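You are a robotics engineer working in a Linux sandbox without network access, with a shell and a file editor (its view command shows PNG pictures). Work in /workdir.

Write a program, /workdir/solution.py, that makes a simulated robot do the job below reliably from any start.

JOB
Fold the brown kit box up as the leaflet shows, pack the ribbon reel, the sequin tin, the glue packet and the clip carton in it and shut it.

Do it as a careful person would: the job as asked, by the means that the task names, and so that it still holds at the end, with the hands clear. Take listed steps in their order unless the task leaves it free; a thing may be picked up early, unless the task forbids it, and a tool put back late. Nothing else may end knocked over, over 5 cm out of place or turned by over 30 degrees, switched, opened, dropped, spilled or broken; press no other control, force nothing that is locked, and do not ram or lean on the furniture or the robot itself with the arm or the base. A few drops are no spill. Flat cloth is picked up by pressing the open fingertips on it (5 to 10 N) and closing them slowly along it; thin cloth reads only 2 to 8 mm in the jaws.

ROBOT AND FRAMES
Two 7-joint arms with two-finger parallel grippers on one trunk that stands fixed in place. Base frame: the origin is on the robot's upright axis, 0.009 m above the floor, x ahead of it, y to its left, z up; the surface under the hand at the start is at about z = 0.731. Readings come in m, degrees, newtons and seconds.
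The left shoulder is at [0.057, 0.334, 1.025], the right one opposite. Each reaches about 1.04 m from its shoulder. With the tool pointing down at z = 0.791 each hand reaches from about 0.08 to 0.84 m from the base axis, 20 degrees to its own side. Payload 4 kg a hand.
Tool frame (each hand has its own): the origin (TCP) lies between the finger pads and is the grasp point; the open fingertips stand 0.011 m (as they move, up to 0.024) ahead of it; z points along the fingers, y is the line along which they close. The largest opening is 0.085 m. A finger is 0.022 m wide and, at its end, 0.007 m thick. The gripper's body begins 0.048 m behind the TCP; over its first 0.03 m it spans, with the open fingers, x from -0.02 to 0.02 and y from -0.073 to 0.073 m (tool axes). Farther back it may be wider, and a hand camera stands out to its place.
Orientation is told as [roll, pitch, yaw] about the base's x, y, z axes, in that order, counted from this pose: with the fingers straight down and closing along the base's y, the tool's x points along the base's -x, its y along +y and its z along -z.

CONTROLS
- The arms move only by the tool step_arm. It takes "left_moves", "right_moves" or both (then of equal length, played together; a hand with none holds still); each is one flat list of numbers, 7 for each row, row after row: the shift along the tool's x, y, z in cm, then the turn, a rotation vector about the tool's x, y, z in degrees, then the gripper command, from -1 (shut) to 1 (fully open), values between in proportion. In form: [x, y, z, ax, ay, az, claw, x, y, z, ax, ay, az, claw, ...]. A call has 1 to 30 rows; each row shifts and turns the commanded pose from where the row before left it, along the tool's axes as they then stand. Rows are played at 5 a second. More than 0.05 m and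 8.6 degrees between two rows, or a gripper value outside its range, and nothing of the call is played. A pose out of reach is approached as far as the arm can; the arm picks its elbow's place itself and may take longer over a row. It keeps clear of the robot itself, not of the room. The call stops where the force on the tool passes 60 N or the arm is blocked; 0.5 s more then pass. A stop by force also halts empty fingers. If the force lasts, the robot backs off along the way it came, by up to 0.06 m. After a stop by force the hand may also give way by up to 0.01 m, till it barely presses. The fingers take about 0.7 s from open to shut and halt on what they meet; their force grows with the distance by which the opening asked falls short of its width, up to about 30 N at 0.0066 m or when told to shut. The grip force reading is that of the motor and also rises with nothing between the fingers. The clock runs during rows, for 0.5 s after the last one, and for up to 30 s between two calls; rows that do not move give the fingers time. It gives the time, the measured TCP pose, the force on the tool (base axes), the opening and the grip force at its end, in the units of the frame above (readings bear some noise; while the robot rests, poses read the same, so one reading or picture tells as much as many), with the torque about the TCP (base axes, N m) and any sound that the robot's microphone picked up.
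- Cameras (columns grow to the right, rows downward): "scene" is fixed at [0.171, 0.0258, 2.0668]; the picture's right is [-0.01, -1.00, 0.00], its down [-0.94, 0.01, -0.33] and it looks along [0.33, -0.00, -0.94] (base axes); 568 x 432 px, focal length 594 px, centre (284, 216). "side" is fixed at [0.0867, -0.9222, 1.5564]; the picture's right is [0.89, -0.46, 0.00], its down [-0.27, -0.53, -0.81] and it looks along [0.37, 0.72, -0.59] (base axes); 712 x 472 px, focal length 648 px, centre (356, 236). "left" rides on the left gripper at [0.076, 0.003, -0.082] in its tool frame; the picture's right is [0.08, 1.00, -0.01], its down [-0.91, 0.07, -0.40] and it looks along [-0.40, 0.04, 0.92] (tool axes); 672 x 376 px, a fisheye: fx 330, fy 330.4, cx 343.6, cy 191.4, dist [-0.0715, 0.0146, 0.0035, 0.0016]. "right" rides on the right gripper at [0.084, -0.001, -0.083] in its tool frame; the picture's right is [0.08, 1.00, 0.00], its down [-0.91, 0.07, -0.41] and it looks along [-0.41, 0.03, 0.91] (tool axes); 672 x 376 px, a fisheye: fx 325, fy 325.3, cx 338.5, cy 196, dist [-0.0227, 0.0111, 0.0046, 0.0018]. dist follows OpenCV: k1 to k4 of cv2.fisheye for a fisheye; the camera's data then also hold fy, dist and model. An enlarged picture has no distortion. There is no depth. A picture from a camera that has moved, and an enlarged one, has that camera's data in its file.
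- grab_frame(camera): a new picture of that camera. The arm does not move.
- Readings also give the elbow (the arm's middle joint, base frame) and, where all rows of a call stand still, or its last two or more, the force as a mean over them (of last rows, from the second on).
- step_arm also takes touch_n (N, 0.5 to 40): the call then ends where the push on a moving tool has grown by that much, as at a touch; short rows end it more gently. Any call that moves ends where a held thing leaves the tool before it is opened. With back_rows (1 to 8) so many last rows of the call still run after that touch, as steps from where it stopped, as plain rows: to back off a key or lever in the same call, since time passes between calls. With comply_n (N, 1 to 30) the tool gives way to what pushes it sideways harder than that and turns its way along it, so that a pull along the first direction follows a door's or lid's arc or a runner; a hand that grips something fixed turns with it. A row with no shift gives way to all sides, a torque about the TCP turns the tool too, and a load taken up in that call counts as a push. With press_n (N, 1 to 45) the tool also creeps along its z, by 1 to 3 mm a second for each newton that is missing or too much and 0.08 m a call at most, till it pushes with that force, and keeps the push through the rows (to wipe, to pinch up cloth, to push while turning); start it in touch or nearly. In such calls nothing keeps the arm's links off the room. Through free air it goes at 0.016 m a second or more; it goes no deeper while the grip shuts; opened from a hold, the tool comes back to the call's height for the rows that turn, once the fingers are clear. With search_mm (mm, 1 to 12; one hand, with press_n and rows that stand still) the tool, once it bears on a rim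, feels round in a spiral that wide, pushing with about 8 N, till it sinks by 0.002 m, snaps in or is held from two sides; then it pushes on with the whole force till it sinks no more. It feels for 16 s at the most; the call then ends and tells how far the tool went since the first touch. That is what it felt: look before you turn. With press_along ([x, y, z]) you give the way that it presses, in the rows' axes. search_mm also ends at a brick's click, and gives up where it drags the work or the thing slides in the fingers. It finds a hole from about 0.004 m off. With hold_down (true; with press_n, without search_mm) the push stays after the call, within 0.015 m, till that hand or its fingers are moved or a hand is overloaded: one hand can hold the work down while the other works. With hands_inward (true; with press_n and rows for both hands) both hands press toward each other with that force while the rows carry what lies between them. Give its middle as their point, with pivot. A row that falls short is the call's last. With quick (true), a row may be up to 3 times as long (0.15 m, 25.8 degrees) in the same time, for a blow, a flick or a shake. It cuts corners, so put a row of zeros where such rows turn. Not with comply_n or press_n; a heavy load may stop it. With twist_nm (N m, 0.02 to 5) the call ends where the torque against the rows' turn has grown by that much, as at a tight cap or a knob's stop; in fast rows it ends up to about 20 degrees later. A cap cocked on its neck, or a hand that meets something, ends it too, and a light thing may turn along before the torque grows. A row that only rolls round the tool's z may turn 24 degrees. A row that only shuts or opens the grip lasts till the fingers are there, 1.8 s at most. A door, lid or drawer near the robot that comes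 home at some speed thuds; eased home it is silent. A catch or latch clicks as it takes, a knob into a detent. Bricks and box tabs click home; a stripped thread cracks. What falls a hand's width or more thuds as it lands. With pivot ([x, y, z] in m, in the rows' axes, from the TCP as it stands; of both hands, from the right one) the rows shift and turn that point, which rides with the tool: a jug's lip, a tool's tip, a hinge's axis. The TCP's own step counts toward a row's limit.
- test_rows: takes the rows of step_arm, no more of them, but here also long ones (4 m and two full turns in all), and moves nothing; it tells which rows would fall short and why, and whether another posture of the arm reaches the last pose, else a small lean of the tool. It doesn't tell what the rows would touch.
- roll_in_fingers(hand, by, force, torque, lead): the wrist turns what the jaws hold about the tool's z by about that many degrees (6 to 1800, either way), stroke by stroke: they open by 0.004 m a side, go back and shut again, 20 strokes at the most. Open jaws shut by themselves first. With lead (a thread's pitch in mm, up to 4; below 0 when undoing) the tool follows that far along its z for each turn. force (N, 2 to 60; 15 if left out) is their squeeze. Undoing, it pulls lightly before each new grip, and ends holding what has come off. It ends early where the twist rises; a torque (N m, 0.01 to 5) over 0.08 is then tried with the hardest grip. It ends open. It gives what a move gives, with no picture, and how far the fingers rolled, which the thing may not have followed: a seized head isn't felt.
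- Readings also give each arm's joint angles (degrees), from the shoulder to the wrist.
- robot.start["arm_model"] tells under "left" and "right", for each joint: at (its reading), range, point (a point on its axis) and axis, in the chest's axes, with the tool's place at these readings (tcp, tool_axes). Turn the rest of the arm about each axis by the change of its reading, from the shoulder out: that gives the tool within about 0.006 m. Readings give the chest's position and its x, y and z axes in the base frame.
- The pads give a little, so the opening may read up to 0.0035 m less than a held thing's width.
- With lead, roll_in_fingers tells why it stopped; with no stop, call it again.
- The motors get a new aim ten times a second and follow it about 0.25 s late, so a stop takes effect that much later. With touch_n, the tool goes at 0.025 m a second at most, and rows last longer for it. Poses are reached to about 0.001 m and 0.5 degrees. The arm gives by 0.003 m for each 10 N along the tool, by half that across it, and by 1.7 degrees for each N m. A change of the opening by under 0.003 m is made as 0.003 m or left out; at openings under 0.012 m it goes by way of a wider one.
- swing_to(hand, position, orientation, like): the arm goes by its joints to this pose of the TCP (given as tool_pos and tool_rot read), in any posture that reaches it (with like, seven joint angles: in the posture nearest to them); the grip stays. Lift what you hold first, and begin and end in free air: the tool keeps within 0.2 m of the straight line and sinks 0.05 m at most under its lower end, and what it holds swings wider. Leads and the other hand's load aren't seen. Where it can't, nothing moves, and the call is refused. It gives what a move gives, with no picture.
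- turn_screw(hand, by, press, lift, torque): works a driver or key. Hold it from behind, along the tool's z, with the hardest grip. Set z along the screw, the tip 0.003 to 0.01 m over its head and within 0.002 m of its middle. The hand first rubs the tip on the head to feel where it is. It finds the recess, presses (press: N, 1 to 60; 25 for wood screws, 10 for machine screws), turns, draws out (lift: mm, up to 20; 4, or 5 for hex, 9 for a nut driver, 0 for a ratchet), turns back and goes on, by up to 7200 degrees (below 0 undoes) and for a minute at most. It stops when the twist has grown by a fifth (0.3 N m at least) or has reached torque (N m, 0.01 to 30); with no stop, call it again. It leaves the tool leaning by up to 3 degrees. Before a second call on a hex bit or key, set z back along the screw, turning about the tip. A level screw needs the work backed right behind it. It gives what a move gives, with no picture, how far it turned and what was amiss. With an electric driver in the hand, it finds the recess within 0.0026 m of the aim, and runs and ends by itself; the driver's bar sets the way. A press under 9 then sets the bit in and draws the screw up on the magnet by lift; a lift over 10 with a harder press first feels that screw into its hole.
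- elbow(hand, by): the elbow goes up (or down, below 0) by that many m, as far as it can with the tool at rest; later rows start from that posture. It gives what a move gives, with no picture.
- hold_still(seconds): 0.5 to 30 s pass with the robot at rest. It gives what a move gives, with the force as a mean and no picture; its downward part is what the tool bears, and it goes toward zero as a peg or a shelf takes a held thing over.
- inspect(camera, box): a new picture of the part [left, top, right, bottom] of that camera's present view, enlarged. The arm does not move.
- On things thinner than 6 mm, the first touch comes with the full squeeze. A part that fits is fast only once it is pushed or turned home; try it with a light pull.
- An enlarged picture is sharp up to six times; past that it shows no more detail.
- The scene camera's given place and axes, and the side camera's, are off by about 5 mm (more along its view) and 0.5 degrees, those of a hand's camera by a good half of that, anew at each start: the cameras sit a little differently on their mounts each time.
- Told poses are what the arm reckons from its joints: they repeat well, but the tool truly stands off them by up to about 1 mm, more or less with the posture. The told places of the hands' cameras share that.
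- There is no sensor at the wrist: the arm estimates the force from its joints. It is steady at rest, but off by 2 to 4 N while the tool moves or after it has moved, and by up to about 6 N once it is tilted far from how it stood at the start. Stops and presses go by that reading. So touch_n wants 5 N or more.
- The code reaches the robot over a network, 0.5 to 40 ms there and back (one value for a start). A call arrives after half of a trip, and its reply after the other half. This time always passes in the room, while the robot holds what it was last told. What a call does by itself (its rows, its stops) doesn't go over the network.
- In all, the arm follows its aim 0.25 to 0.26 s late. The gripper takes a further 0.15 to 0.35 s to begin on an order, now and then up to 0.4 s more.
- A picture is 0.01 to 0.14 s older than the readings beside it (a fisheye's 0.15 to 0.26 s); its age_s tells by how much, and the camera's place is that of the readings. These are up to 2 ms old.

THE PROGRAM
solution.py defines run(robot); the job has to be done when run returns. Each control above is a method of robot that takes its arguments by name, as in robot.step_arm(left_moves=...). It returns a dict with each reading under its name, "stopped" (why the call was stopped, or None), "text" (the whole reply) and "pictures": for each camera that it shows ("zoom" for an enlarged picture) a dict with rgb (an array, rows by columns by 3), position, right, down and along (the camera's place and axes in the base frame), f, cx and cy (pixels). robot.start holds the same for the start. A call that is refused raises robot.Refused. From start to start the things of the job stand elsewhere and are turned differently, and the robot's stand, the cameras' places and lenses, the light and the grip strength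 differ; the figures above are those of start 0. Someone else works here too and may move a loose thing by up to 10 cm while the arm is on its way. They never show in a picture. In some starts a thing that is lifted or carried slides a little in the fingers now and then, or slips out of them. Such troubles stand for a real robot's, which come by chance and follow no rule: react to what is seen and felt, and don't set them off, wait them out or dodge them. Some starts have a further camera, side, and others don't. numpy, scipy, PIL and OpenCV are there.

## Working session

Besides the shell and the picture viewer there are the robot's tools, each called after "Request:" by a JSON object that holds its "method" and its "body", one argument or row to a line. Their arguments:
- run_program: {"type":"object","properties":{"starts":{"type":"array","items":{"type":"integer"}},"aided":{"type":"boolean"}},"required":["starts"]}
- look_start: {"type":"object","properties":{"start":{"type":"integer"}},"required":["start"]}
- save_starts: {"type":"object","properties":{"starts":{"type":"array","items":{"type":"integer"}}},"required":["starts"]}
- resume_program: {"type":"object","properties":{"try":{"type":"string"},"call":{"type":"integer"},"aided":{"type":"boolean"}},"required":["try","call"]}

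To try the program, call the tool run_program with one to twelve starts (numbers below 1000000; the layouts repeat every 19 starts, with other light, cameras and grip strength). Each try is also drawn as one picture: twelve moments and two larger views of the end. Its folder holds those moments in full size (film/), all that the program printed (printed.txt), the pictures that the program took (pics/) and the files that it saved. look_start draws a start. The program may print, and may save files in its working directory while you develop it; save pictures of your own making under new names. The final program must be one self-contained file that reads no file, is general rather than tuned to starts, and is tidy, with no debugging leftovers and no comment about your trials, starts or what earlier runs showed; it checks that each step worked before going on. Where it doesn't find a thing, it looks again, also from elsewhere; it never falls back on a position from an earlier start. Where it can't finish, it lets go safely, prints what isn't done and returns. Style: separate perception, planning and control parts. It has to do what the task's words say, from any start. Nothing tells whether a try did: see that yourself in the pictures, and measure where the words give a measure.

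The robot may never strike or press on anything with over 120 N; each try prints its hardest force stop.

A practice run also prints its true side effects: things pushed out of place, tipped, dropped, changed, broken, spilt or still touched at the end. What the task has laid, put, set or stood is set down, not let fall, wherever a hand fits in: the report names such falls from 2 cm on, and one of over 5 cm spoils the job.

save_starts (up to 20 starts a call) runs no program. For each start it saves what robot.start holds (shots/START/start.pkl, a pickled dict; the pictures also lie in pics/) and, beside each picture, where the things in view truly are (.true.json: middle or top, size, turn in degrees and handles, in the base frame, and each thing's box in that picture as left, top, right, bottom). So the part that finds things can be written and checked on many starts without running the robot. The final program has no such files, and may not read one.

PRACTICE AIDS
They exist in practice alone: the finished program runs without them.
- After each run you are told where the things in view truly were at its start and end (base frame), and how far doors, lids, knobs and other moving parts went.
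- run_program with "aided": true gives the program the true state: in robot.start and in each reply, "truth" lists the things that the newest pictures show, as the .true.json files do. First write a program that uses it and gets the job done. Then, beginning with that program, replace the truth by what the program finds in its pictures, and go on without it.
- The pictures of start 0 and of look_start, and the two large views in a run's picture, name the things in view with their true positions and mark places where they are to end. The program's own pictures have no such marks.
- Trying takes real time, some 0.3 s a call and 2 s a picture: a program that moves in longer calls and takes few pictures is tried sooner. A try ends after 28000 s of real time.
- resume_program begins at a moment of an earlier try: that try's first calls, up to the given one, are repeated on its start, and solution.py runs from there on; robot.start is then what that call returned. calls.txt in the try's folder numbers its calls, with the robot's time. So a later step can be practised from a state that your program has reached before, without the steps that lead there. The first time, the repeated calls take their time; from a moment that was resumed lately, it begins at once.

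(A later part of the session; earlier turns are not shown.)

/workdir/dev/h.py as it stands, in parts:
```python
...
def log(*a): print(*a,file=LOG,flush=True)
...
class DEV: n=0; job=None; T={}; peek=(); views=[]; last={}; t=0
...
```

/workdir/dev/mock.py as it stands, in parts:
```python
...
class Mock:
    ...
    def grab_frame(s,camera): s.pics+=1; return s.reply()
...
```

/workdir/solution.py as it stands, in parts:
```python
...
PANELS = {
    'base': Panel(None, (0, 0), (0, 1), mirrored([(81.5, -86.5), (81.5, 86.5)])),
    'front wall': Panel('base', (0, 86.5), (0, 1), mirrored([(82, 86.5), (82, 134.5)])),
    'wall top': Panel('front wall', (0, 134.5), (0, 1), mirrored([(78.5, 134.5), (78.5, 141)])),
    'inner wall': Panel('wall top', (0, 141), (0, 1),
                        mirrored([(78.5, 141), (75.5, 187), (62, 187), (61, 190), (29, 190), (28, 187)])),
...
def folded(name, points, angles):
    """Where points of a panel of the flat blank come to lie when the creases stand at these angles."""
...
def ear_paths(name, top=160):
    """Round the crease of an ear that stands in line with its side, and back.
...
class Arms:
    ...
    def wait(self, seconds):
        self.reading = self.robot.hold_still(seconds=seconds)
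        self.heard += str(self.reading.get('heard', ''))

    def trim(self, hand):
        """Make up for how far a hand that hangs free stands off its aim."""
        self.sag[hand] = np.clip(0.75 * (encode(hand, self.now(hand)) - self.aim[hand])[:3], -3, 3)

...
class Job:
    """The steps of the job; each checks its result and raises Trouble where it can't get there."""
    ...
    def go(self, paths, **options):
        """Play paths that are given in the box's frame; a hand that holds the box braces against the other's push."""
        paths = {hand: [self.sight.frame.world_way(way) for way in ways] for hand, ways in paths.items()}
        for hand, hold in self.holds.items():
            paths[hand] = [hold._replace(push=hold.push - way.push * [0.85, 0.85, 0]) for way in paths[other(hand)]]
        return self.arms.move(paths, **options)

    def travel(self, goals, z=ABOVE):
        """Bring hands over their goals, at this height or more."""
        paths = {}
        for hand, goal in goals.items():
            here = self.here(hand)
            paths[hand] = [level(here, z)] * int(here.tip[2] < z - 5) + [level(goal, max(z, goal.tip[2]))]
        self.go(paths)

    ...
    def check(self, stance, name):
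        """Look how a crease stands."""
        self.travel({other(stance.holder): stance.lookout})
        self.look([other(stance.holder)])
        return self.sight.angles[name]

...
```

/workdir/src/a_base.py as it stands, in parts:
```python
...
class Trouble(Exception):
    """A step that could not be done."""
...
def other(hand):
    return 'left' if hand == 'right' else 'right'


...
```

```bash
cd /workdir && cat mk.py && cat src/e_arms.py && ls runs | tail -20 && ls dev
```

```text
"""mk.py [final] [last=N] [peek=a,b] [resume=RUNDIR_GLOB:step]"""
import sys,glob,pickle,base64
A=dict(a.split('=') if '=' in a else (a,'') for a in sys.argv[1:])
parts=[open(f).read() for f in sorted(glob.glob('/workdir/src/?_*.py'))]; s=''.join(parts)
if 'final' not in A:
    s+=open('/workdir/dev/h.py').read()+f"JOB0={''.join(parts[:-1]).count(chr(10))}; LAST={A.get('last',99)}; DEV.peek={A.get('peek','').split(',')}\n"; R=''
    if 'resume' in A:
        d,k=A['resume'].split(':'); fs=sorted(glob.glob(f'/workdir/runs/{d}*/state{k}.pkl')); S=[pickle.load(open(f,'rb')) for f in fs]
        for f,x in zip(fs,S): print(f.split('/')[-2],'step',x['step'],'call',x['n'])
        R=base64.b64encode(pickle.dumps(S)).decode()
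    s+=f'RESUME={R!r}\n'
    if 'extra' in A: s+=open(A['extra']).read()
open('/workdir/solution.py','w').write(s); compile(s,'s','exec')
# ======================================================================== control

# ------------------------------------------------------------------------ the arms

JOINT_STIFFNESS = np.array([860, 680, 1820, 3760, 410, 450, 450])
ELBOW_UP = np.array([-5, 13, 30, 96, -6, 73, 38])
MOST_GIVE = 30.0  # an arm that stands much farther off its aim counts as blocked


def jacobian(model, joint_angles):
    """How the TCP shifts (m) and the tool turns for a radian of each joint."""
    points, axes = np.array([*model['point'], model['tcp']]), np.array(model['axis'])
    for joint, change in enumerate(np.subtract(joint_angles, model['at'])):
        swing = turn(axes[joint], change).T
        points[joint + 1:] = points[joint] + (points[joint + 1:] - points[joint]) @ swing
        axes[joint + 1:] = axes[joint + 1:] @ swing
    return np.hstack([np.cross(axes, points[-1] - points[:-1]), axes]).T


def give(model, joint_angles, force):
    """How far beyond a contact an arm in this posture has to aim to press with this force."""
    levers = jacobian(model, joint_angles)[:3]
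    shift = 1000 * (levers / JOINT_STIFFNESS) @ levers.T @ force + 0.17 * force
    return shift / max(np.linalg.norm(shift) / MOST_GIVE, 1)


def encode(hand, way):
    """A waypoint as numbers that can be blended: TCP, lean, turn within the wrist's range, and opening."""
    lean = Rotation.align_vectors([way.axes[:, 2]], [-UP])[0]
    x, y, _ = lean.inv().apply(-way.axes[:, 0])
    middle = 155 * SIDE[hand]
    yaw = middle + wrap(np.degrees(np.arctan2(y, x)) - middle)
    tcp = way.tip - way.axes[:, 2] * tip_length(way.width)
    return np.array([*tcp, *lean.as_rotvec(degrees=True)[:2], yaw, way.width])


def attitude(pose):
    return Rotation.from_rotvec([*pose[3:5], 0], degrees=True) * Rotation.from_matrix(tool(pose[5]))


class Arms:
    """Moves both hands through absolute waypoints."""

    def __init__(self, robot):
        self.robot = robot
        self.reading = robot.start
        self.model = robot.start['arm_model']
        self.aim = {hand: encode(hand, self.now(hand)) for hand in HANDS}
        self.sag = {hand: np.zeros(3) for hand in HANDS}
        self.heard = ''

    def now(self, hand):
        return hand_state(self.reading, hand)

    def aimed_width(self, hand):
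        return self.aim[hand][6]

    def grip_force(self, hand):
        return self.reading[hand + '_grip_force']

    def joints(self, hand):
        return np.array(self.reading[hand + '_joint angles'])

    def wait(self, seconds):
        self.reading = self.robot.hold_still(seconds=seconds)
        self.heard += str(self.reading.get('heard', ''))

    def trim(self, hand):
        """Make up for how far a hand that hangs free stands off its aim."""
        self.sag[hand] = np.clip(0.75 * (encode(hand, self.now(hand)) - self.aim[hand])[:3], -3, 3)

    def unwind(self):
        """Roll both hands by half a turn toward the middle of their last joint's range."""
        rolls = {hand: -12 * SIDE[hand] * float(np.sign(self.joints(hand)[6])) for hand in HANDS}
        self.reading = self.robot.step_arm(**{hand + '_moves': [0, 0, 0, 0, 0, rolls[hand], 1] * 15 for hand in HANDS})
        self.aim = {hand: encode(hand, self.now(hand)) for hand in HANDS}

    def repose(self, hand, joints):
        """Take the posture nearest to these joint angles that leaves the tool where it is, if there is room."""
        with suppress(self.robot.Refused):
            self.reading = self.robot.swing_to(hand=hand, position=self.reading[hand + '_tool_pos'],
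                                               orientation=self.reading[hand + '_tool_rot'], like=joints.tolist())
            self.aim[hand][:6] = encode(hand, self.now(hand))[:6]

    def unflip(self):
        """Turn back a shoulder that has flipped over, since its joints would run out of range."""
        for hand in HANDS:
            if self.joints(hand)[1] < -5:
                self.repose(hand, ELBOW_UP)

    def spread(self, hand):
        """Swing an elbow that has drifted inward out to its own side, by the third joint."""
        joints = self.joints(hand)
        if joints[2] < -15:
            return
        for third in sweep(joints[2], -45, 2):
            idle = np.linalg.svd(jacobian(self.model[hand], joints))[2][-1]
            joints += idle * (third - joints[2]) / idle[2]
        self.repose(hand, joints)

    def move(self, paths, step=45, carrier=None, **options):
        """Play a path for one hand or both; tell whether a touch that was asked for ended it."""
        poses = {}
        for hand, ways in paths.items():
            aims = [way.tip + give(self.model[hand], self.joints(hand), way.push) - self.sag[hand] for way in ways]
            poses[hand] = [encode(hand, way._replace(tip=aim)) for way, aim in zip(ways, aims)]
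        for _ in range(12):
            poses = {hand: self._in_rows(hand, goals, step) for hand, goals in poses.items() if goals}
            if not poses:
                return False
            count = min(30, max(map(len, poses.values())))
            played = self._play({hand: (rows + rows[-1:] * count)[:count] for hand, rows in poses.items()}, options)
            stopped = self.reading['stopped'] or ''
            lost = 'left the tool' in stopped
            if carrier and (lost or self.grip_force(carrier) < 2):
                raise Slip
            if stopped and not lost:
                if 'touch_n' in options:
                    return True
                raise Trouble(stopped)
            poses = {hand: rows[played:] for hand, rows in poses.items()}
        raise Trouble('a path could not be followed')

    def _in_rows(self, hand, goals, step):
        poses = [self.aim[hand]]
        for goal in goals:
            change = goal - poses[-1]
            count = int(max(np.linalg.norm(change[:3]) / step, (np.hypot(*change[3:5]) + abs(change[5])) / 8.5)) + 1
            poses += [np.append(pose[:6], goal[6]) for pose in np.linspace(poses[-1], goal, count + 1)[1:]]
        return poses[1:]

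    def _play(self, poses, options):
        """One call of the robot; keeps the aims in step with its commanded poses and gives the count of rows played."""
        moves = {}
        for hand, rows in poses.items():
            moves[hand + '_moves'] = np.concatenate([
                [*attitude(last).inv().apply(pose[:3] - last[:3]) / 10,
                 *(attitude(last).inv() * attitude(pose)).as_rotvec(degrees=True), 2 * pose[6] / OPEN - 1]
                for last, pose in zip([self.aim[hand]] + rows, rows)]).tolist()
        self.reading = self.robot.step_arm(**moves, **options)
        self.heard += str(self.reading.get('heard', ''))
        short = dict(re.findall(r'(left|right) hand out of reach[^\n]*?row (\d+)', self.reading['text']))
        ends = [*short.values(), *re.findall(r'in row (\d+)', self.reading['stopped'] or ''), *map(len, poses.values())]
        played = max(min(map(int, ends)), 1)
        self.aim.update({hand: rows[played - 1].copy() for hand, rows in poses.items()})
        shortfall = 0
        for hand in HANDS if self.reading['stopped'] else short:
            reached = encode(hand, self.now(hand))
            shortfall = max(shortfall, np.linalg.norm((reached - self.aim[hand])[:6]))
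            self.aim[hand][:6] = reached[:6]
        if short and shortfall > 25:
            raise Trouble('a pose was out of reach')
        return played


078_start219
078_start220
078_start221
078_start222
078_start223
078_start224
078_start225
079_start226
079_start227
079_start228
079_start229
079_start230
079_start231
079_start232
079_start233
079_start234
079_start235
079_start236
079_start243
080_start236
cam.py
cont.py
e1.py
e10.py
e11.py
e12.py
e13.py
e14.py
e15.py
e16.py
e2.py
e3.py
e4.py
e5.py
e6.py
e7.py
e8.py
e9.py
fitk.py
fitk2.py
h.py
last.sh
lay.pkl
lib0.py
ll.sh
mock.py
mv.py
ops.py
ops2.py
outl.py
peek.py
rect.py
s.sh
sub.py
t1.py
t10.py
t11.py
t12.py
t13.py
t14.py
t15.py
t16.py
t17.py
t18.py
t19.py
t2.py
t20.py
t3.py
t4.py
t5.py
t6.py
t7.py
t8.py
t9.py
top.py
v.py
x_fault.py
x_flip.py
x_hold.py
x_lift.py
zm.py
```

```bash
cd /workdir && cmp solution.py old/final_079.py && echo SAME; cat dev/h.py; cat dev/peek.py; tail -n 40 runs/080_start236/solution.py; cat runs/080_start236/printed.txt | head -40; sed -n 70,125p runs/079_start236/calls.txt | cut -c1-220
```

```text
SAME


# ---- dev harness
import pickle,sys,time,base64,traceback,copy
LOG=open('log.txt','w')
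def log(*a): print(*a,file=LOG,flush=True)
def f1(v): return ','.join('%.1f'%x for x in np.ravel(v))
def f0(v): return ','.join('%.0f'%x for x in np.ravel(v))
TN={'front wall':'A','wall top':'B','inner wall':'C','back wall':'K','lid':'L','lid flap':'F','left side':'S+','right side':'S-','left front ear':'FE+','right front ear':'FE-','left back ear':'BE+','right back ear':'BE-','left lid wing':'W+','right lid wing':'W-'}
MN={k.replace('left','far').replace('right','near').replace('lid ',''):v for k,v in TN.items()}
class DEV: n=0; job=None; T={}; peek=(); views=[]; last={}; t=0
PIV={'front wall':(0,86.5),'back wall':(0,-86.5),'right side':(-81.5,0),'left side':(81.5,0)}
def tframe(T):
    A=[];B=[]; pv=dict(PIV); flat=lambda n: n in T and abs(T[n]['now'])<4
    if flat('back wall'):
        pv['lid']=(0,-134.5)
        if flat('lid'): pv['lid flap']=(0,-296.7); pv['right lid wing']=(-76.5,-216.5); pv['left lid wing']=(76.5,-216.5)
    if flat('front wall'): pv['wall top']=(0,135)
    for k,m in pv.items():
        if k in T: A.append(m);B.append(T[k]['pivot'][:2])
    if len(A)<2: return None
    A=np.array(A)@[1,1j];B=np.array(B)*1000@[1,1j]
    r=((B-B.mean())*np.conj(A-A.mean())).sum(); r/=abs(r); o=B.mean()-r*A.mean()
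    return np.array([o.real,o.imag,np.degrees(np.angle(r))])
def caller():
    fr=sys._getframe(2)
    while fr.f_code.co_name in('move','_play','wait','go','picture','<listcomp>','<dictcomp>','call','wrapped','travel','play','close_up') and fr.f_back: fr=fr.f_back
    return f'{fr.f_code.co_name}:{fr.f_lineno-JOB0}'
def note_truth(r):
    T={t['name'].replace('brown kit box ',''):t for t in r.get('truth') or []}; DEV.T.update(T); o=''
    for k,s in TN.items():
        if k in T and abs(T[k]['now']-DEV.last.get(k,0))>0.9: DEV.last[k]=T[k]['now']; o+=f" {s}={T[k]['now']:.0f}"
    t=tframe(T)
    if t is not None and DEV.job:
        F=DEV.job.sight.frame; d=np.r_[F.local([*t[:2],0])[:2],t[2]-F.yaw]
        if np.abs((t-DEV.last.get('box',t))*[1,1,2]).max()>1.5: o+=f' box {f1(d)}'; DEV.last['box']=t
        DEV.last.setdefault('box',t)
    if T.get('brown kit box',{}).get('tilt'): o+=f" tilt {T['brown kit box']['tilt']}"
    return o
class Spy:
    def __init__(s,r): s.r=r; s.start=r.start; s.Refused=r.Refused
    def __getattr__(s,name):
        def call(**kw):
            if DEV.n>900: raise SystemExit('call budget')
            r=getattr(s.r,name)(**kw); DEV.n+=1; who=caller(); o=f'#{DEV.n} {who}'; F=DEV.job.sight.frame
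            if name in('step_arm','hold_still'):
                DEV.t=r['time']
                if name=='step_arm': DEV.T={}
                for h in HANDS:
                    w=F.local_way(hand_state(r,h)); old=F.local_way(DEV.job.arms.now(h))
                    if np.linalg.norm(w.tip-old.tip)>1.5 or abs(w.width-old.width)>1 or np.linalg.norm(w.push-old.push)>5:
                        o+=f" |{h[0]} {f1(w.tip) if w.tip[2]<70 else f0(w.tip)}"
                        if np.linalg.norm(w.push)>4.5: o+=f" f={f0(w.push)}"
                        if w.width>1: o+=f" w={w.width:.1f} g={r[h+'_grip_force']:.0f}"
                if r['stopped']: o+=' STOP '+r['stopped'][8:66]
                if r.get('heard'): o+=f" SOUND {r['heard']}"
                o+=''.join(' SHORT '+l[:5]+l[l.find(':'):] for l in r['text'].split('\n') if 'out of reach' in l)
                if who.split(':')[0] in DEV.peek and 'truth' in s.start:
                    o+=' T:'+note_truth(s.r.grab_frame(camera='side' if 'side' in DEV.cams else 'left')); DEV.n+=1
                if '|' in o or 'S' in o or 'T:' in o: log(o)
            else:
                t=note_truth(r)
                if t: log(o,kw.get('camera',''),'T:'+t)
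            return r
        return call
def patch():
    fit,find=Sight.fit,Inventory.find
    def wrapped(s,views,creases=(),**kw):
        before=copy.deepcopy(s); t0=time.process_time(); q=fit(s,views,creases,**kw); t=tframe(DEV.T); est=np.r_[s.frame.origin[:2],s.frame.yaw]
        tv={v:DEV.T[k]['now'] for k,v in TN.items() if k in DEV.T}
        log(f'  #{DEV.n} fit {q:.2f} {f1(est)}','' if t is None else 'err '+f1(est-t),*(f"{MN[c]}={s.angles[c]:.0f}"+(f"({s.angles[c]-tv[MN[c]]:+.0f})" if MN[c] in tv and abs(s.angles[c]-tv[MN[c]])>1 else '') for c in creases))
        if kw.get('mounts'): log('  z',f1(s.frame.origin[2]),DEV.T.get('brown kit box',{}).get('foot_top_z'))
        keep('fit',before,views,(creases,kw)); return q
    def wrapped2(s,view,name,*a,**k):
        th=find(s,view,name,*a,**k); t=DEV.T.get(name); o=f'  #{DEV.n} {view.camera} {name}: '+('none' if not th else f1([*th.middle[:2],th.yaw,th.length,th.width]))
        if th and t: o+=' err '+f1([*(th.middle[:2]-np.array(t['centre'][:2])*1000),0 if KINDS[name].shape=='disc' else wrap(th.yaw-t['yaw'],180),th.length-t['size'][0]*1000,th.width-t['size'][1]*1000])
        if k.get('shape') and t: o+=f" ASKEW z={a[0][2]-DEV.job.sight.frame.origin[2]:.0f} true {f0(DEV.job.sight.frame.local(np.array(t['centre'])*1000))} tilt {t['tilt']}"
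        log(o); keep('find',DEV.job.sight,[view],(name,)+a+(k,)); return th
    pl=Arms._play
    def play(a,*k):
        n=pl(a,*k); pickle.dump((DEV.n,{h:(p[:3]/1000,attitude(p).as_matrix()) for h,p in a.aim.items()},{k:v for k,v in a.reading.items() if k not in('pictures','truth')}),HIST); HIST.flush(); return n
    Sight.fit,Inventory.find,Arms._play=wrapped,wrapped2,play
def sight_state(s): return copy.deepcopy(dict(vars(s),frame=[*s.frame.origin,s.frame.yaw]))
def keep(kind,s,views,args):
    pickle.dump((kind,DEV.n,sight_state(s),[(v.camera,v.lens,[tuple(h) for h in v.hands]) for v in views],args,DEV.T),VIEWS); VIEWS.flush()
VIEWS=open('views.pkl','wb'); HIST=open('moves.pkl','wb')
def pack_state(o):
    if isinstance(o,(Way,Thing,Border)): return ('@',type(o).__name__,tuple(o))
    if isinstance(o,Frame): return ('@','Frame',(*o.origin,o.yaw))
    if isinstance(o,dict): return {k:pack_state(v) for k,v in o.items()}
    if isinstance(o,tuple): return tuple(map(pack_state,o))
    return o
def unpack_state(o):
    if isinstance(o,tuple) and o and isinstance(o[0],str) and o[0]=='@': return globals()[o[1]](*o[2])
    if isinstance(o,dict): return {k:unpack_state(v) for k,v in o.items()}
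    if isinstance(o,tuple): return tuple(map(unpack_state,o))
    return o
plain_run=run
def run(robot):
    patch(); robot=Spy(robot); init=Job.__init__; names=list(STEPS); first=0; st=None; DEV.cams=list(robot.start['pictures'])
    if RESUME and robot.start.get('time',0)>0:
        st=min(pickle.loads(base64.b64decode(RESUME)),key=lambda s: np.linalg.norm(np.subtract(s['pos'],robot.start['left_tool_pos']))); first=st['step']; DEV.n=st['n']; DEV.cams=st['cams']
    def new_init(job,robot):
        robot.start.setdefault('arm_model',None); init(job,robot); DEV.job=job
        if st:
            for o,k in((job,'job'),(job.sight,'sight'),(job.arms,'arms')): vars(o).update(unpack_state(st[k]))
            job.inventory.things=job.things
    Job.__init__=new_init
    def stepper(i,f):
        def step(job):
            if i>first:
                job.arms.wait(0.5)
                pickle.dump(dict(step=i,n=DEV.n,cams=DEV.cams,pos=job.arms.reading['left_tool_pos'],**{k:pack_state({a:b for a,b in vars(o).items() if a not in('robot','arms','sight','reading','inventory')}) for o,k in((job,'job'),(job.sight,'sight'),(job.arms,'arms'))}),open(f'state{i}.pkl','wb'))
            log(f'== {i} {names[i]} call {DEV.n} t={DEV.t:.0f}')
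            try: f(job)
            except Exception as e: log('FAILED',repr(e),'' if isinstance(e,Trouble) else traceback.format_exc()[-900:]); raise
        return step
    for i,k in enumerate(names):
        STEPS[k]=stepper(i,STEPS[k])
        if not first<=i<=LAST: del STEPS[k]
    plain_run(robot); log(f'== end t={DEV.t:.0f}')
def run(robot):
    print(robot.start['text'][:1300])
    for c in ('scene','side','left','right'):
        try: robot.grab_frame(camera=c)
        except robot.Refused: pass
def run(robot):
    s = robot.start
    print(s['stopped'])
    for k in ('left_tool_pos', 'left_tool_rot', 'left_wrist_force', 'left_joint angles', 'right_wrist_force'):
        print(k, s[k])
    r = robot.hold_still(seconds=0.6)
    print('rest', r['left_tool_pos'], r['left_wrist_force'], r['left_ft_torque'], r['right_wrist_force'])
    seen = {}
    for c in ('left', 'right', 'scene'):
        for t in robot.grab_frame(camera=c).get('truth', []):
            seen[str(t.get('name'))] = t
    for n, t in seen.items():
        if 'front ear' in n or 'right side' in n or n == 'brown kit box':
            print(str(t)[:330])
stopped in row 8 (left hand): the force on the tool changed by as much as was asked; the commanded pose now lies on the row's line, as far along as the tool got
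left_tool_pos [0.491, 0.1657, 0.7723]
left_tool_rot [-4.5, 0.4, -105.6]
left_wrist_force [2.1, -0.3, 2.6]
left_joint angles [-1.1, 50.2, -35.9, 97.1, 35.7, 49.7, -125.4]
right_wrist_force [-0.8, 0.1, 3.8]
rest [0.4911, 0.1657, 0.7723] [-0.1, 0.0, 4.0] [-0.07, 0.01, 0.02] [-0.3, 1.6, 3.1]
{'name': 'brown kit box', 'centre': [0.518, 0.026, 0.74], 'size': [0.163, 0.173, 0.003], 'yaw': 159.0, 'tilt': 0, 'foot_top_z': [0.739, 0.742]}
{'name': 'brown kit box right front ear', 'centre': [0.497, 0.151, 0.763], 'handles': [[0.515, 0.165, 0.758]], 'moves': 'turns', 'axis': [-0.06, 0.02, -1.0], 'pivot': [0.474, 0.133, 0.765], 'now': 30.8, 'shut_open': [90.0, 0.0]}
{'name': 'brown kit box right side', 'centre': [0.444, 0.055, 0.765], 'moves': 'turns', 'axis': [0.37, 0.93, 0.0], 'pivot': [0.442, 0.056, 0.74], 'now': 93.7, 'shut_open': [90.0, 0.0]}
{'name': 'brown kit box left front ear', 'centre': [0.604, 0.083, 0.771], 'handles': [[0.582, 0.093, 0.768]], 'moves': 'turns', 'axis': [0.24, -0.1, 0.97], 'pivot': [0.63, 0.071, 0.764], 'now': 87.0, 'shut_open': [90.0, 0.0]}
70 116.9 s hold_still
71 116.9 s grab_frame
72 118.9 s step_arm
73 120.0 s step_arm
74 126.7 s step_arm
75 129.2 s hold_still
76 131.3 s step_arm
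77 133.3 s step_arm
78 134.4 s hold_still
79 134.4 s grab_frame
80 135.6 s step_arm
81 136.8 s step_arm
82 140.7 s step_arm
83 145.0 s step_arm
84 148.7 s step_arm
85 150.8 s step_arm
86 151.8 s hold_still
87 151.9 s grab_frame
88 151.9 s grab_frame
89 152.9 s step_arm
90 154.6 s step_arm
91 155.7 s step_arm
92 157.3 s step_arm
93 159.6 s step_arm
94 160.5 s step_arm
95 161.5 s hold_still
96 161.5 s grab_frame
97 161.6 s grab_frame
98 162.6 s step_arm
99 164.0 s step_arm
100 165.1 s hold_still
101 165.1 s grab_frame
102 166.9 s step_arm
103 168.0 s step_arm
104 169.9 s step_arm
105 171.0 s step_arm
106 174.8 s step_arm
107 179.1 s step_arm
108 182.9 s step_arm
109 184.3 s step_arm
110 185.3 s hold_still
111 185.4 s grab_frame
112 185.4 s grab_frame
113 187.0 s step_arm
114 188.7 s step_arm
115 189.8 s step_arm
116 191.2 s step_arm
117 193.4 s step_arm
118 194.4 s step_arm
119 195.4 s hold_still
120 195.4 s grab_frame
121 195.5 s grab_frame
122 196.5 s step_arm
123 198.6 s step_arm
124 199.6 s hold_still
125 199.6 s grab_frame
```

```bash
cd /workdir && cat > dev/x_ear.py <<'EOF'

def fold_ear_probe(self, stance, name):
    hand, (there, back) = other(stance.holder), ear_paths(name)
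    tn = name.replace('far', 'left').replace('near', 'right'); sn = tn.split()[0] + ' side'
    def peek():
        T = {}
        for c in (hand, other(hand)):
            T.update({t['name'].replace('brown kit box ', ''): t for t in self.robot.r.grab_frame(camera=c).get('truth') or []}); DEV.n += 1
            if tn in T and sn in T: break
        e, s = (T[k]['now'] if k in T else np.nan for k in (tn, sn))
        z = folded(name, [(np.sign(PANELS[name].hinge[0]) * 84.5, PANELS[name].outline[-1][1], t) for t in (0, 3)], {name: e, name.split()[0] + ' side': s})[:, 2].min() if e == e and s == s else np.nan
        return f'{e:.0f}/{s:.0f}/{z - 3:.1f}'
    if self.sight.angles[name] < 60:
        self.travel({hand: there[0]})
        self.go({hand: there[:1]}, step=25)
        self.arms.trim(hand)
        out = [peek()]; N = NPROBE if 'front' in name else 1
        for way in there[1:N]:
            hit = self.go({hand: [way]}, touch_n=18); out.append(peek())
            if hit:
                log('EAR', name, *out, 'CAUGHT'); raise Trouble('caught')
        hit = self.go({hand: there[N:]}, touch_n=18); out.append(peek())
        log('EAR', name, *out, 'CAUGHT' * hit)
        if hit: raise Trouble('caught')
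        self.guesses = [{name: 85}]
        self.arms.wait(2)
        self.go({hand: back})
        rest = self.check(stance, name); log('EAR rest', peek())
        if rest < 60:
            raise Trouble(f'the {name} would not fold in')
NPROBE = 9
Job.fold_ear = fold_ear_probe
EOF
python3 mk.py last=2 extra=dev/x_ear.py; grep -n "def sweep" -A4 src/a_base.py; cat dev/s.sh
```

```text
56:def sweep(first, last, step):
57-    return np.linspace(first, last, int(np.ceil(abs(last - first) / step)) + 1)
58-
59-
60-def other(hand):
#!/bin/bash
# s.sh RUN [regex] [from-regex]: compact log view
for d in /workdir/runs/$1*; do echo "-- $(basename $d)"; awk "/${3:-.}/{f=1} f" $d/log.txt | grep -E "${2:-==|T:|FAILED|STOP|SOUND|SHORT}" | cut -c1-${W:-150}; done
```

Request:
{"method": "run_program", "body": {
  "starts": [236,191,232],
  "aided": true
}}

```text
start 236: the program ran to its end; ended at 210 s after 156 calls; force stops 0; side effects: kit box is still touched; picture: runs/081_start236/film.png
truly, at the start (base frame, m): brown kit box middle [0.495, 0.039, 0.74], turned 172.0 degrees; ribbon reel middle [0.504, 0.297, 0.748], turned -71.0 degrees; brown kit box inside top [0.494, 0.037, 0.742], turned 172.0 degrees; sequin tin middle [0.57, 0.335, 0.749], turned -51.0 degrees; glue packet middle [0.51, -0.346, 0.749], turned -110.0 degrees; clip carton middle [0.681, -0.387, 0.748], turned -143.0 degrees; brown kit box lid flap middle [0.453, -0.276, 0.74], turned to 0.0 degrees (shut 90.0, open 0.0); brown kit box lid middle [0.466, -0.176, 0.74], turned to -0.0 degrees (shut 90.0, open 0.0); brown kit box left lid wing middle [0.56, -0.192, 0.74], turned to 0.0 degrees (shut 90.0, open 0.0); brown kit box right lid wing middle [0.371, -0.166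, 0.74], turned to 0.0 degrees (shut 90.0, open 0.0); brown kit box right front ear middle [0.405, 0.164, 0.74], turned to -0.0 degrees (shut 90.0, open 0.0); brown kit box front wall middle [0.509, 0.148, 0.74], turned to -0.0 degrees (shut 90.0, open 0.0); brown kit box wall top middle [0.513, 0.175, 0.74], turned to -0.0 degrees (shut 90.0, open 0.0); brown kit box back wall middle [0.48, -0.071, 0.74], turned to -0.0 degrees (shut 90.0, open 0.0); brown kit box inner wall middle [0.517, 0.202, 0.74], turned to 0.0 degrees (shut 90.0, open 0.0); brown kit box right side middle [0.39, 0.053, 0.74], turned to -0.0 degrees (shut 90.0, open 0.0)
truly, at the end (base frame, m): brown kit box middle [0.509, 0.036, 0.74], turned 164.0 degrees; ribbon reel middle [0.504, 0.297, 0.748], turned -71.0 degrees; brown kit box inside top [0.509, 0.035, 0.742], turned 164.0 degrees; sequin tin middle [0.57, 0.335, 0.749], turned -51.0 degrees; glue packet middle [0.51, -0.346, 0.749], turned -110.0 degrees; clip carton middle [0.681, -0.387, 0.748], turned -143.0 degrees; brown kit box right side middle [0.428, 0.059, 0.764], turned to 81.9 degrees (shut 90.0, open 0.0); brown kit box right front ear middle [0.479, 0.133, 0.768], turned to 86.4 degrees (shut 90.0, open 0.0); brown kit box left front ear middle [0.586, 0.102, 0.769], turned to 88.5 degrees (shut 90.0, open 0.0); brown kit box left side middle [0.591, 0.013, 0.764], turned to 81.4 degrees (shut 90.0, open 0.0); brown kit box front wall middle [0.54, 0.143, 0.74], turned to -0.0 degrees (shut 90.0, open 0.0); brown kit box right back ear middle [0.43, -0.03, 0.768], turned to 85.1 degrees (shut 90.0, open 0.0); brown kit box left back ear middle [0.543, -0.062, 0.768], turned to 85.8 degrees (shut 90.0, open 0.0); brown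 kit box wall top middle [0.547, 0.169, 0.74], turned to 0.1 degrees (shut 90.0, open 0.0); brown kit box back wall middle [0.479, -0.07, 0.74], turned to 0.0 degrees (shut 90.0, open 0.0); brown kit box inner wall middle [0.554, 0.195, 0.74], turned to 0.0 degrees (shut 90.0, open 0.0)
truly, parts that move: brown kit box lid flap turns from 90 (shut) to 0 (open) degrees: 0 at the start, 0 to 0 on the way, 0 at the end; brown kit box lid turns from 90 (shut) to 0 (open) degrees: -0 at the start, -0 to -0 on the way, -0 at the end; brown kit box left lid wing turns from 90 (shut) to 0 (open) degrees: 0 at the start, 0 to 0.1 on the way, 0.1 at the end; brown kit box right lid wing turns from 90 (shut) to 0 (open) degrees: 0 at the start, 0 to 0.1 on the way, 0.1 at the end; brown kit box right front ear turns from 90 (shut) to 0 (open) degrees: -0 at the start, -12.5 to 154.2 on the way, 86.4 at the end; brown kit box front wall turns from 90 (shut) to 0 (open) degrees: -0 at the start, -0 to -0 on the way, -0 at the end; brown kit box wall top turns from 90 (shut) to 0 (open) degrees: -0 at the start, -0 to 0.1 on the way, 0.1 at the end; brown kit box back wall turns from 90 (shut) to 0 (open) degrees: -0 at the start, -0 to -0 on the way, 0 at the end
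The box is folded, packed and shut.

start 191: the program ran to its end; ended at 191 s after 138 calls; force stops 0; side effects: kit box is still touched; picture: runs/081_start191/film.png
truly, at the start (base frame, m): brown kit box middle [0.425, 0.105, 0.735], turned 156.0 degrees; ribbon reel middle [0.437, 0.362, 0.742], turned -88.0 degrees; brown kit box inside top [0.424, 0.103, 0.736], turned 156.0 degrees; sequin tin middle [0.529, 0.384, 0.744], turned -91.0 degrees; glue packet middle [0.398, -0.291, 0.744], turned -116.0 degrees; clip carton middle [0.497, -0.324, 0.743], turned -125.0 degrees; brown kit box left back ear middle [0.477, -0.038, 0.735], turned to 0.0 degrees (shut 90.0, open 0.0); brown kit box left lid wing middle [0.425, -0.134, 0.735], turned to 0.0 degrees (shut 90.0, open 0.0); brown kit box left side middle [0.522, 0.063, 0.735], turned to -0.0 degrees (shut 90.0, open 0.0); brown kit box back wall middle [0.381, 0.003, 0.735], turned to -0.0 degrees (shut 90.0, open 0.0); brown kit box lid middle [0.338, -0.093, 0.735], turned to -0.0 degrees (shut 90.0, open 0.0); brown kit box inner wall middle [0.491, 0.256, 0.735], turned to 0.0 degrees (shut 90.0, open 0.0); brown kit box wall top middle [0.48, 0.232, 0.735], turned to -0.0 degrees (shut 90.0, open 0.0); brown kit box right front ear middle [0.373, 0.25, 0.735], turned to -0.0 degrees (shut 90.0, open 0.0); brown kit box front wall middle [0.469, 0.206, 0.735], turned to -0.0 degrees (shut 90.0, open 0.0); box leaflet middle [0.752, 0.096, 0.866], turned -104.0 degrees
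truly, at the end (base frame, m): brown kit box middle [0.425, 0.105, 0.735], turned 156.0 degrees; ribbon reel middle [0.437, 0.362, 0.742], turned -88.0 degrees; brown kit box inside top [0.425, 0.103, 0.736], turned 156.0 degrees; sequin tin middle [0.529, 0.384, 0.744], turned -91.0 degrees; glue packet middle [0.398, -0.291, 0.744], turned -116.0 degrees; clip carton middle [0.497, -0.324, 0.743], turned -125.0 degrees; brown kit box right front ear middle [0.408, 0.205, 0.763], turned to 85.8 degrees (shut 90.0, open 0.0); brown kit box right side middle [0.348, 0.139, 0.759], turned to 82.1 degrees (shut 90.0, open 0.0); brown kit box left front ear middle [0.511, 0.16, 0.763], turned to 87.3 degrees (shut 90.0, open 0.0); brown kit box left side middle [0.504, 0.07, 0.759], turned to 80.9 degrees (shut 90.0, open 0.0); brown kit box front wall middle [0.47, 0.206, 0.735], turned to 0.0 degrees (shut 90.0, open 0.0); brown kit box right back ear middle [0.338, 0.05, 0.762], turned to 86.5 degrees (shut 90.0, open 0.0); brown kit box wall top middle [0.481, 0.231, 0.735], turned to -0.0 degrees (shut 90.0, open 0.0); brown kit box left back ear middle [0.445, 0.003, 0.763], turned to 85.0 degrees (shut 90.0, open 0.0); brown kit box back wall middle [0.381, 0.003, 0.735], turned to 0.0 degrees (shut 90.0, open 0.0); brown kit box inner wall middle [0.492, 0.256, 0.735], turned to -0.0 degrees (shut 90.0, open 0.0)
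truly, parts that move: brown kit box left back ear turns from 90 (shut) to 0 (open) degrees: 0 at the start, -9.1 to 151.4 on the way, 85 at the end; brown kit box left lid wing turns from 90 (shut) to 0 (open) degrees: 0 at the start, 0 to 0 on the way, 0 at the end; brown kit box left side turns from 90 (shut) to 0 (open) degrees: -0 at the start, -0 to 138.9 on the way, 80.9 at the end; brown kit box back wall turns from 90 (shut) to 0 (open) degrees: -0 at the start, -0 to -0 on the way, 0 at the end; brown kit box lid turns from 90 (shut) to 0 (open) degrees: -0 at the start, -0 to -0 on the way, -0 at the end; brown kit box inner wall turns from 90 (shut) to 0 (open) degrees: 0 at the start, 0 to 0 on the way, -0 at the end; brown kit box wall top turns from 90 (shut) to 0 (open) degrees: -0 at the start, -0 to -0 on the way, -0 at the end; brown kit box right front ear turns from 90 (shut) to 0 (open) degrees: -0 at the start, -12.8 to 153.2 on the way, 85.8 at the end
The box is folded, packed and shut.

start 232: the program ran to its end; ended at 219 s after 165 calls; force stops 0; side effects: kit box is still touched; picture: runs/081_start232/film.png
truly, at the start (base frame, m): brown kit box middle [0.48, 0.219, 0.731], turned -170.0 degrees; ribbon reel middle [0.449, 0.468, 0.739], turned -83.0 degrees; brown kit box inside top [0.48, 0.218, 0.733], turned -170.0 degrees; sequin tin middle [0.593, 0.451, 0.74], turned -76.0 degrees; glue packet middle [0.513, -0.182, 0.739], turned -54.0 degrees; clip carton middle [0.595, -0.218, 0.739], turned -74.0 degrees; brown kit box inner wall middle [0.451, 0.382, 0.731], turned to 0.0 degrees (shut 90.0, open 0.0); brown kit box wall top middle [0.456, 0.355, 0.731], turned to -0.0 degrees (shut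 90.0, open 0.0); brown kit box front wall middle [0.461, 0.328, 0.731], turned to -0.0 degrees (shut 90.0, open 0.0); brown kit box left front ear middle [0.564, 0.348, 0.731], turned to -0.0 degrees (shut 90.0, open 0.0); brown kit box lid flap middle [0.534, -0.093, 0.731], turned to 0.0 degrees (shut 90.0, open 0.0); brown kit box lid middle [0.517, 0.006, 0.731], turned to 0.0 degrees (shut 90.0, open 0.0); brown kit box left lid wing middle [0.611, 0.019, 0.731], turned to 0.0 degrees (shut 90.0, open 0.0); brown kit box right front ear middle [0.356, 0.312, 0.731], turned to -0.0 degrees (shut 90.0, open 0.0); brown kit box right lid wing middle [0.423, -0.013, 0.731], turned to 0.0 degrees (shut 90.0, open 0.0); brown kit box left side middle [0.584, 0.237, 0.731], turned to 0.0 degrees (shut 90.0, open 0.0)
truly, at the end (base frame, m): brown kit box middle [0.484, 0.186, 0.731], turned 168.0 degrees; ribbon reel middle [0.449, 0.468, 0.739], turned -83.0 degrees; brown kit box inside top [0.484, 0.184, 0.733], turned 168.0 degrees; sequin tin middle [0.593, 0.451, 0.74], turned -76.0 degrees; glue packet middle [0.513, -0.182, 0.739], turned -54.0 degrees; clip carton middle [0.595, -0.218, 0.739], turned -74.0 degrees; brown kit box right side middle [0.401, 0.203, 0.755], turned to 81.6 degrees (shut 90.0, open 0.0); brown kit box left side middle [0.567, 0.169, 0.755], turned to 81.5 degrees (shut 90.0, open 0.0); brown kit box right front ear middle [0.446, 0.281, 0.76], turned to 86.1 degrees (shut 90.0, open 0.0); brown kit box left front ear middle [0.556, 0.258, 0.76], turned to 87.2 degrees (shut 90.0, open 0.0); brown kit box front wall middle [0.507, 0.295, 0.732], turned to 0.0 degrees (shut 90.0, open 0.0); brown kit box right back ear middle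 [0.41, 0.114, 0.759], turned to 85.2 degrees (shut 90.0, open 0.0); brown kit box left back ear middle [0.524, 0.091, 0.759], turned to 85.4 degrees (shut 90.0, open 0.0); brown kit box wall top middle [0.512, 0.321, 0.732], turned to 0.0 degrees (shut 90.0, open 0.0); brown kit box back wall middle [0.462, 0.078, 0.731], turned to 0.0 degrees (shut 90.0, open 0.0); brown kit box inner wall middle [0.518, 0.348, 0.732], turned to 0.0 degrees (shut 90.0, open 0.0)
truly, parts that move: brown kit box inner wall turns from 90 (shut) to 0 (open) degrees: 0 at the start, 0 to 0 on the way, 0 at the end; brown kit box wall top turns from 90 (shut) to 0 (open) degrees: -0 at the start, -0 to -0 on the way, 0 at the end; brown kit box front wall turns from 90 (shut) to 0 (open) degrees: -0 at the start, -0 to -0 on the way, 0 at the end; brown kit box left front ear turns from 90 (shut) to 0 (open) degrees: -0 at the start, -11 to 155.8 on the way, 87.2 at the end; brown kit box lid flap turns from 90 (shut) to 0 (open) degrees: 0 at the start, 0 to 0 on the way, 0 at the end; brown kit box lid turns from 90 (shut) to 0 (open) degrees: 0 at the start, 0 to 0 on the way, -0 at the end; brown kit box left lid wing turns from 90 (shut) to 0 (open) degrees: 0 at the start, 0 to 0.1 on the way, 0.1 at the end; brown kit box right front ear turns from 90 (shut) to 0 (open) degrees: -0 at the start, -11.5 to 154.1 on the way, 86.1 at the end
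The box is folded, packed and shut.
```

```bash
cd /workdir && grep -E "EAR|FAILED" runs/081_*/log.txt | cut -c1-220
```

```text
runs/081_start191/log.txt:EAR far front ear -0/82/1.2 7/86/1.9 9/93/0.9 20/93/0.3 32/93/-0.2 43/93/-0.4 56/92/-0.1 69/91/0.4 80/90/1.6 156/79/5.7 
runs/081_start191/log.txt:EAR rest 87/74/17.8
runs/081_start191/log.txt:EAR near front ear -1/83/1.2 7/87/1.8 10/92/1.0 23/92/0.4 34/92/0.0 46/92/0.1 58/92/-0.1 70/91/0.2 82/91/0.9 153/82/4.9 
runs/081_start191/log.txt:EAR rest 86/81/10.6
runs/081_start191/log.txt:EAR far back ear -0/74/0.8 151/82/5.0 
runs/081_start191/log.txt:EAR rest 85/81/10.0
runs/081_start191/log.txt:EAR near back ear -1/81/1.1 154/83/4.2 
runs/081_start191/log.txt:EAR rest 86/82/8.9
runs/081_start232/log.txt:EAR far front ear -0/83/1.3 5/87/1.7 7/93/1.0 19/96/-0.5 31/94/-0.6 44/92/-0.4 57/92/-0.6 69/91/0.1 81/90/1.3 156/80/5.5 
runs/081_start232/log.txt:EAR rest 87/76/15.9
runs/081_start232/log.txt:EAR near front ear -1/83/1.2 5/90/1.5 11/93/0.8 22/93/0.1 34/93/-0.3 46/92/0.2 58/91/0.4 70/91/0.4 81/90/1.0 154/80/5.6 
runs/081_start232/log.txt:EAR rest 86/80/11.6
runs/081_start232/log.txt:EAR far back ear -0/76/1.0 152/83/4.4 
runs/081_start232/log.txt:EAR rest 85/82/9.5
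runs/081_start232/log.txt:EAR near back ear -1/80/1.1 152/83/4.5 
runs/081_start232/log.txt:EAR rest 85/82/9.4
runs/081_start236/log.txt:EAR far front ear -1/83/1.2 5/86/1.7 8/93/1.0 19/95/-0.2 28/94/-0.6 44/92/-0.4 57/92/-0.6 69/92/-0.4 81/91/0.8 156/81/5.3 
runs/081_start236/log.txt:EAR rest 88/76/16.2
runs/081_start236/log.txt:EAR near front ear -0/83/1.3 6/87/1.7 10/93/0.9 22/92/0.5 34/93/-0.1 45/92/-0.3 57/92/0.1 69/91/0.9 81/90/1.7 154/81/5.3 
runs/081_start236/log.txt:EAR rest 86/81/11.0
runs/081_start236/log.txt:EAR far back ear -1/76/0.8 153/82/4.8 
runs/081_start236/log.txt:EAR rest 86/81/9.6
runs/081_start236/log.txt:EAR near back ear -0/81/1.2 151/83/4.6 
runs/081_start236/log.txt:EAR rest 85/82/9.1
```

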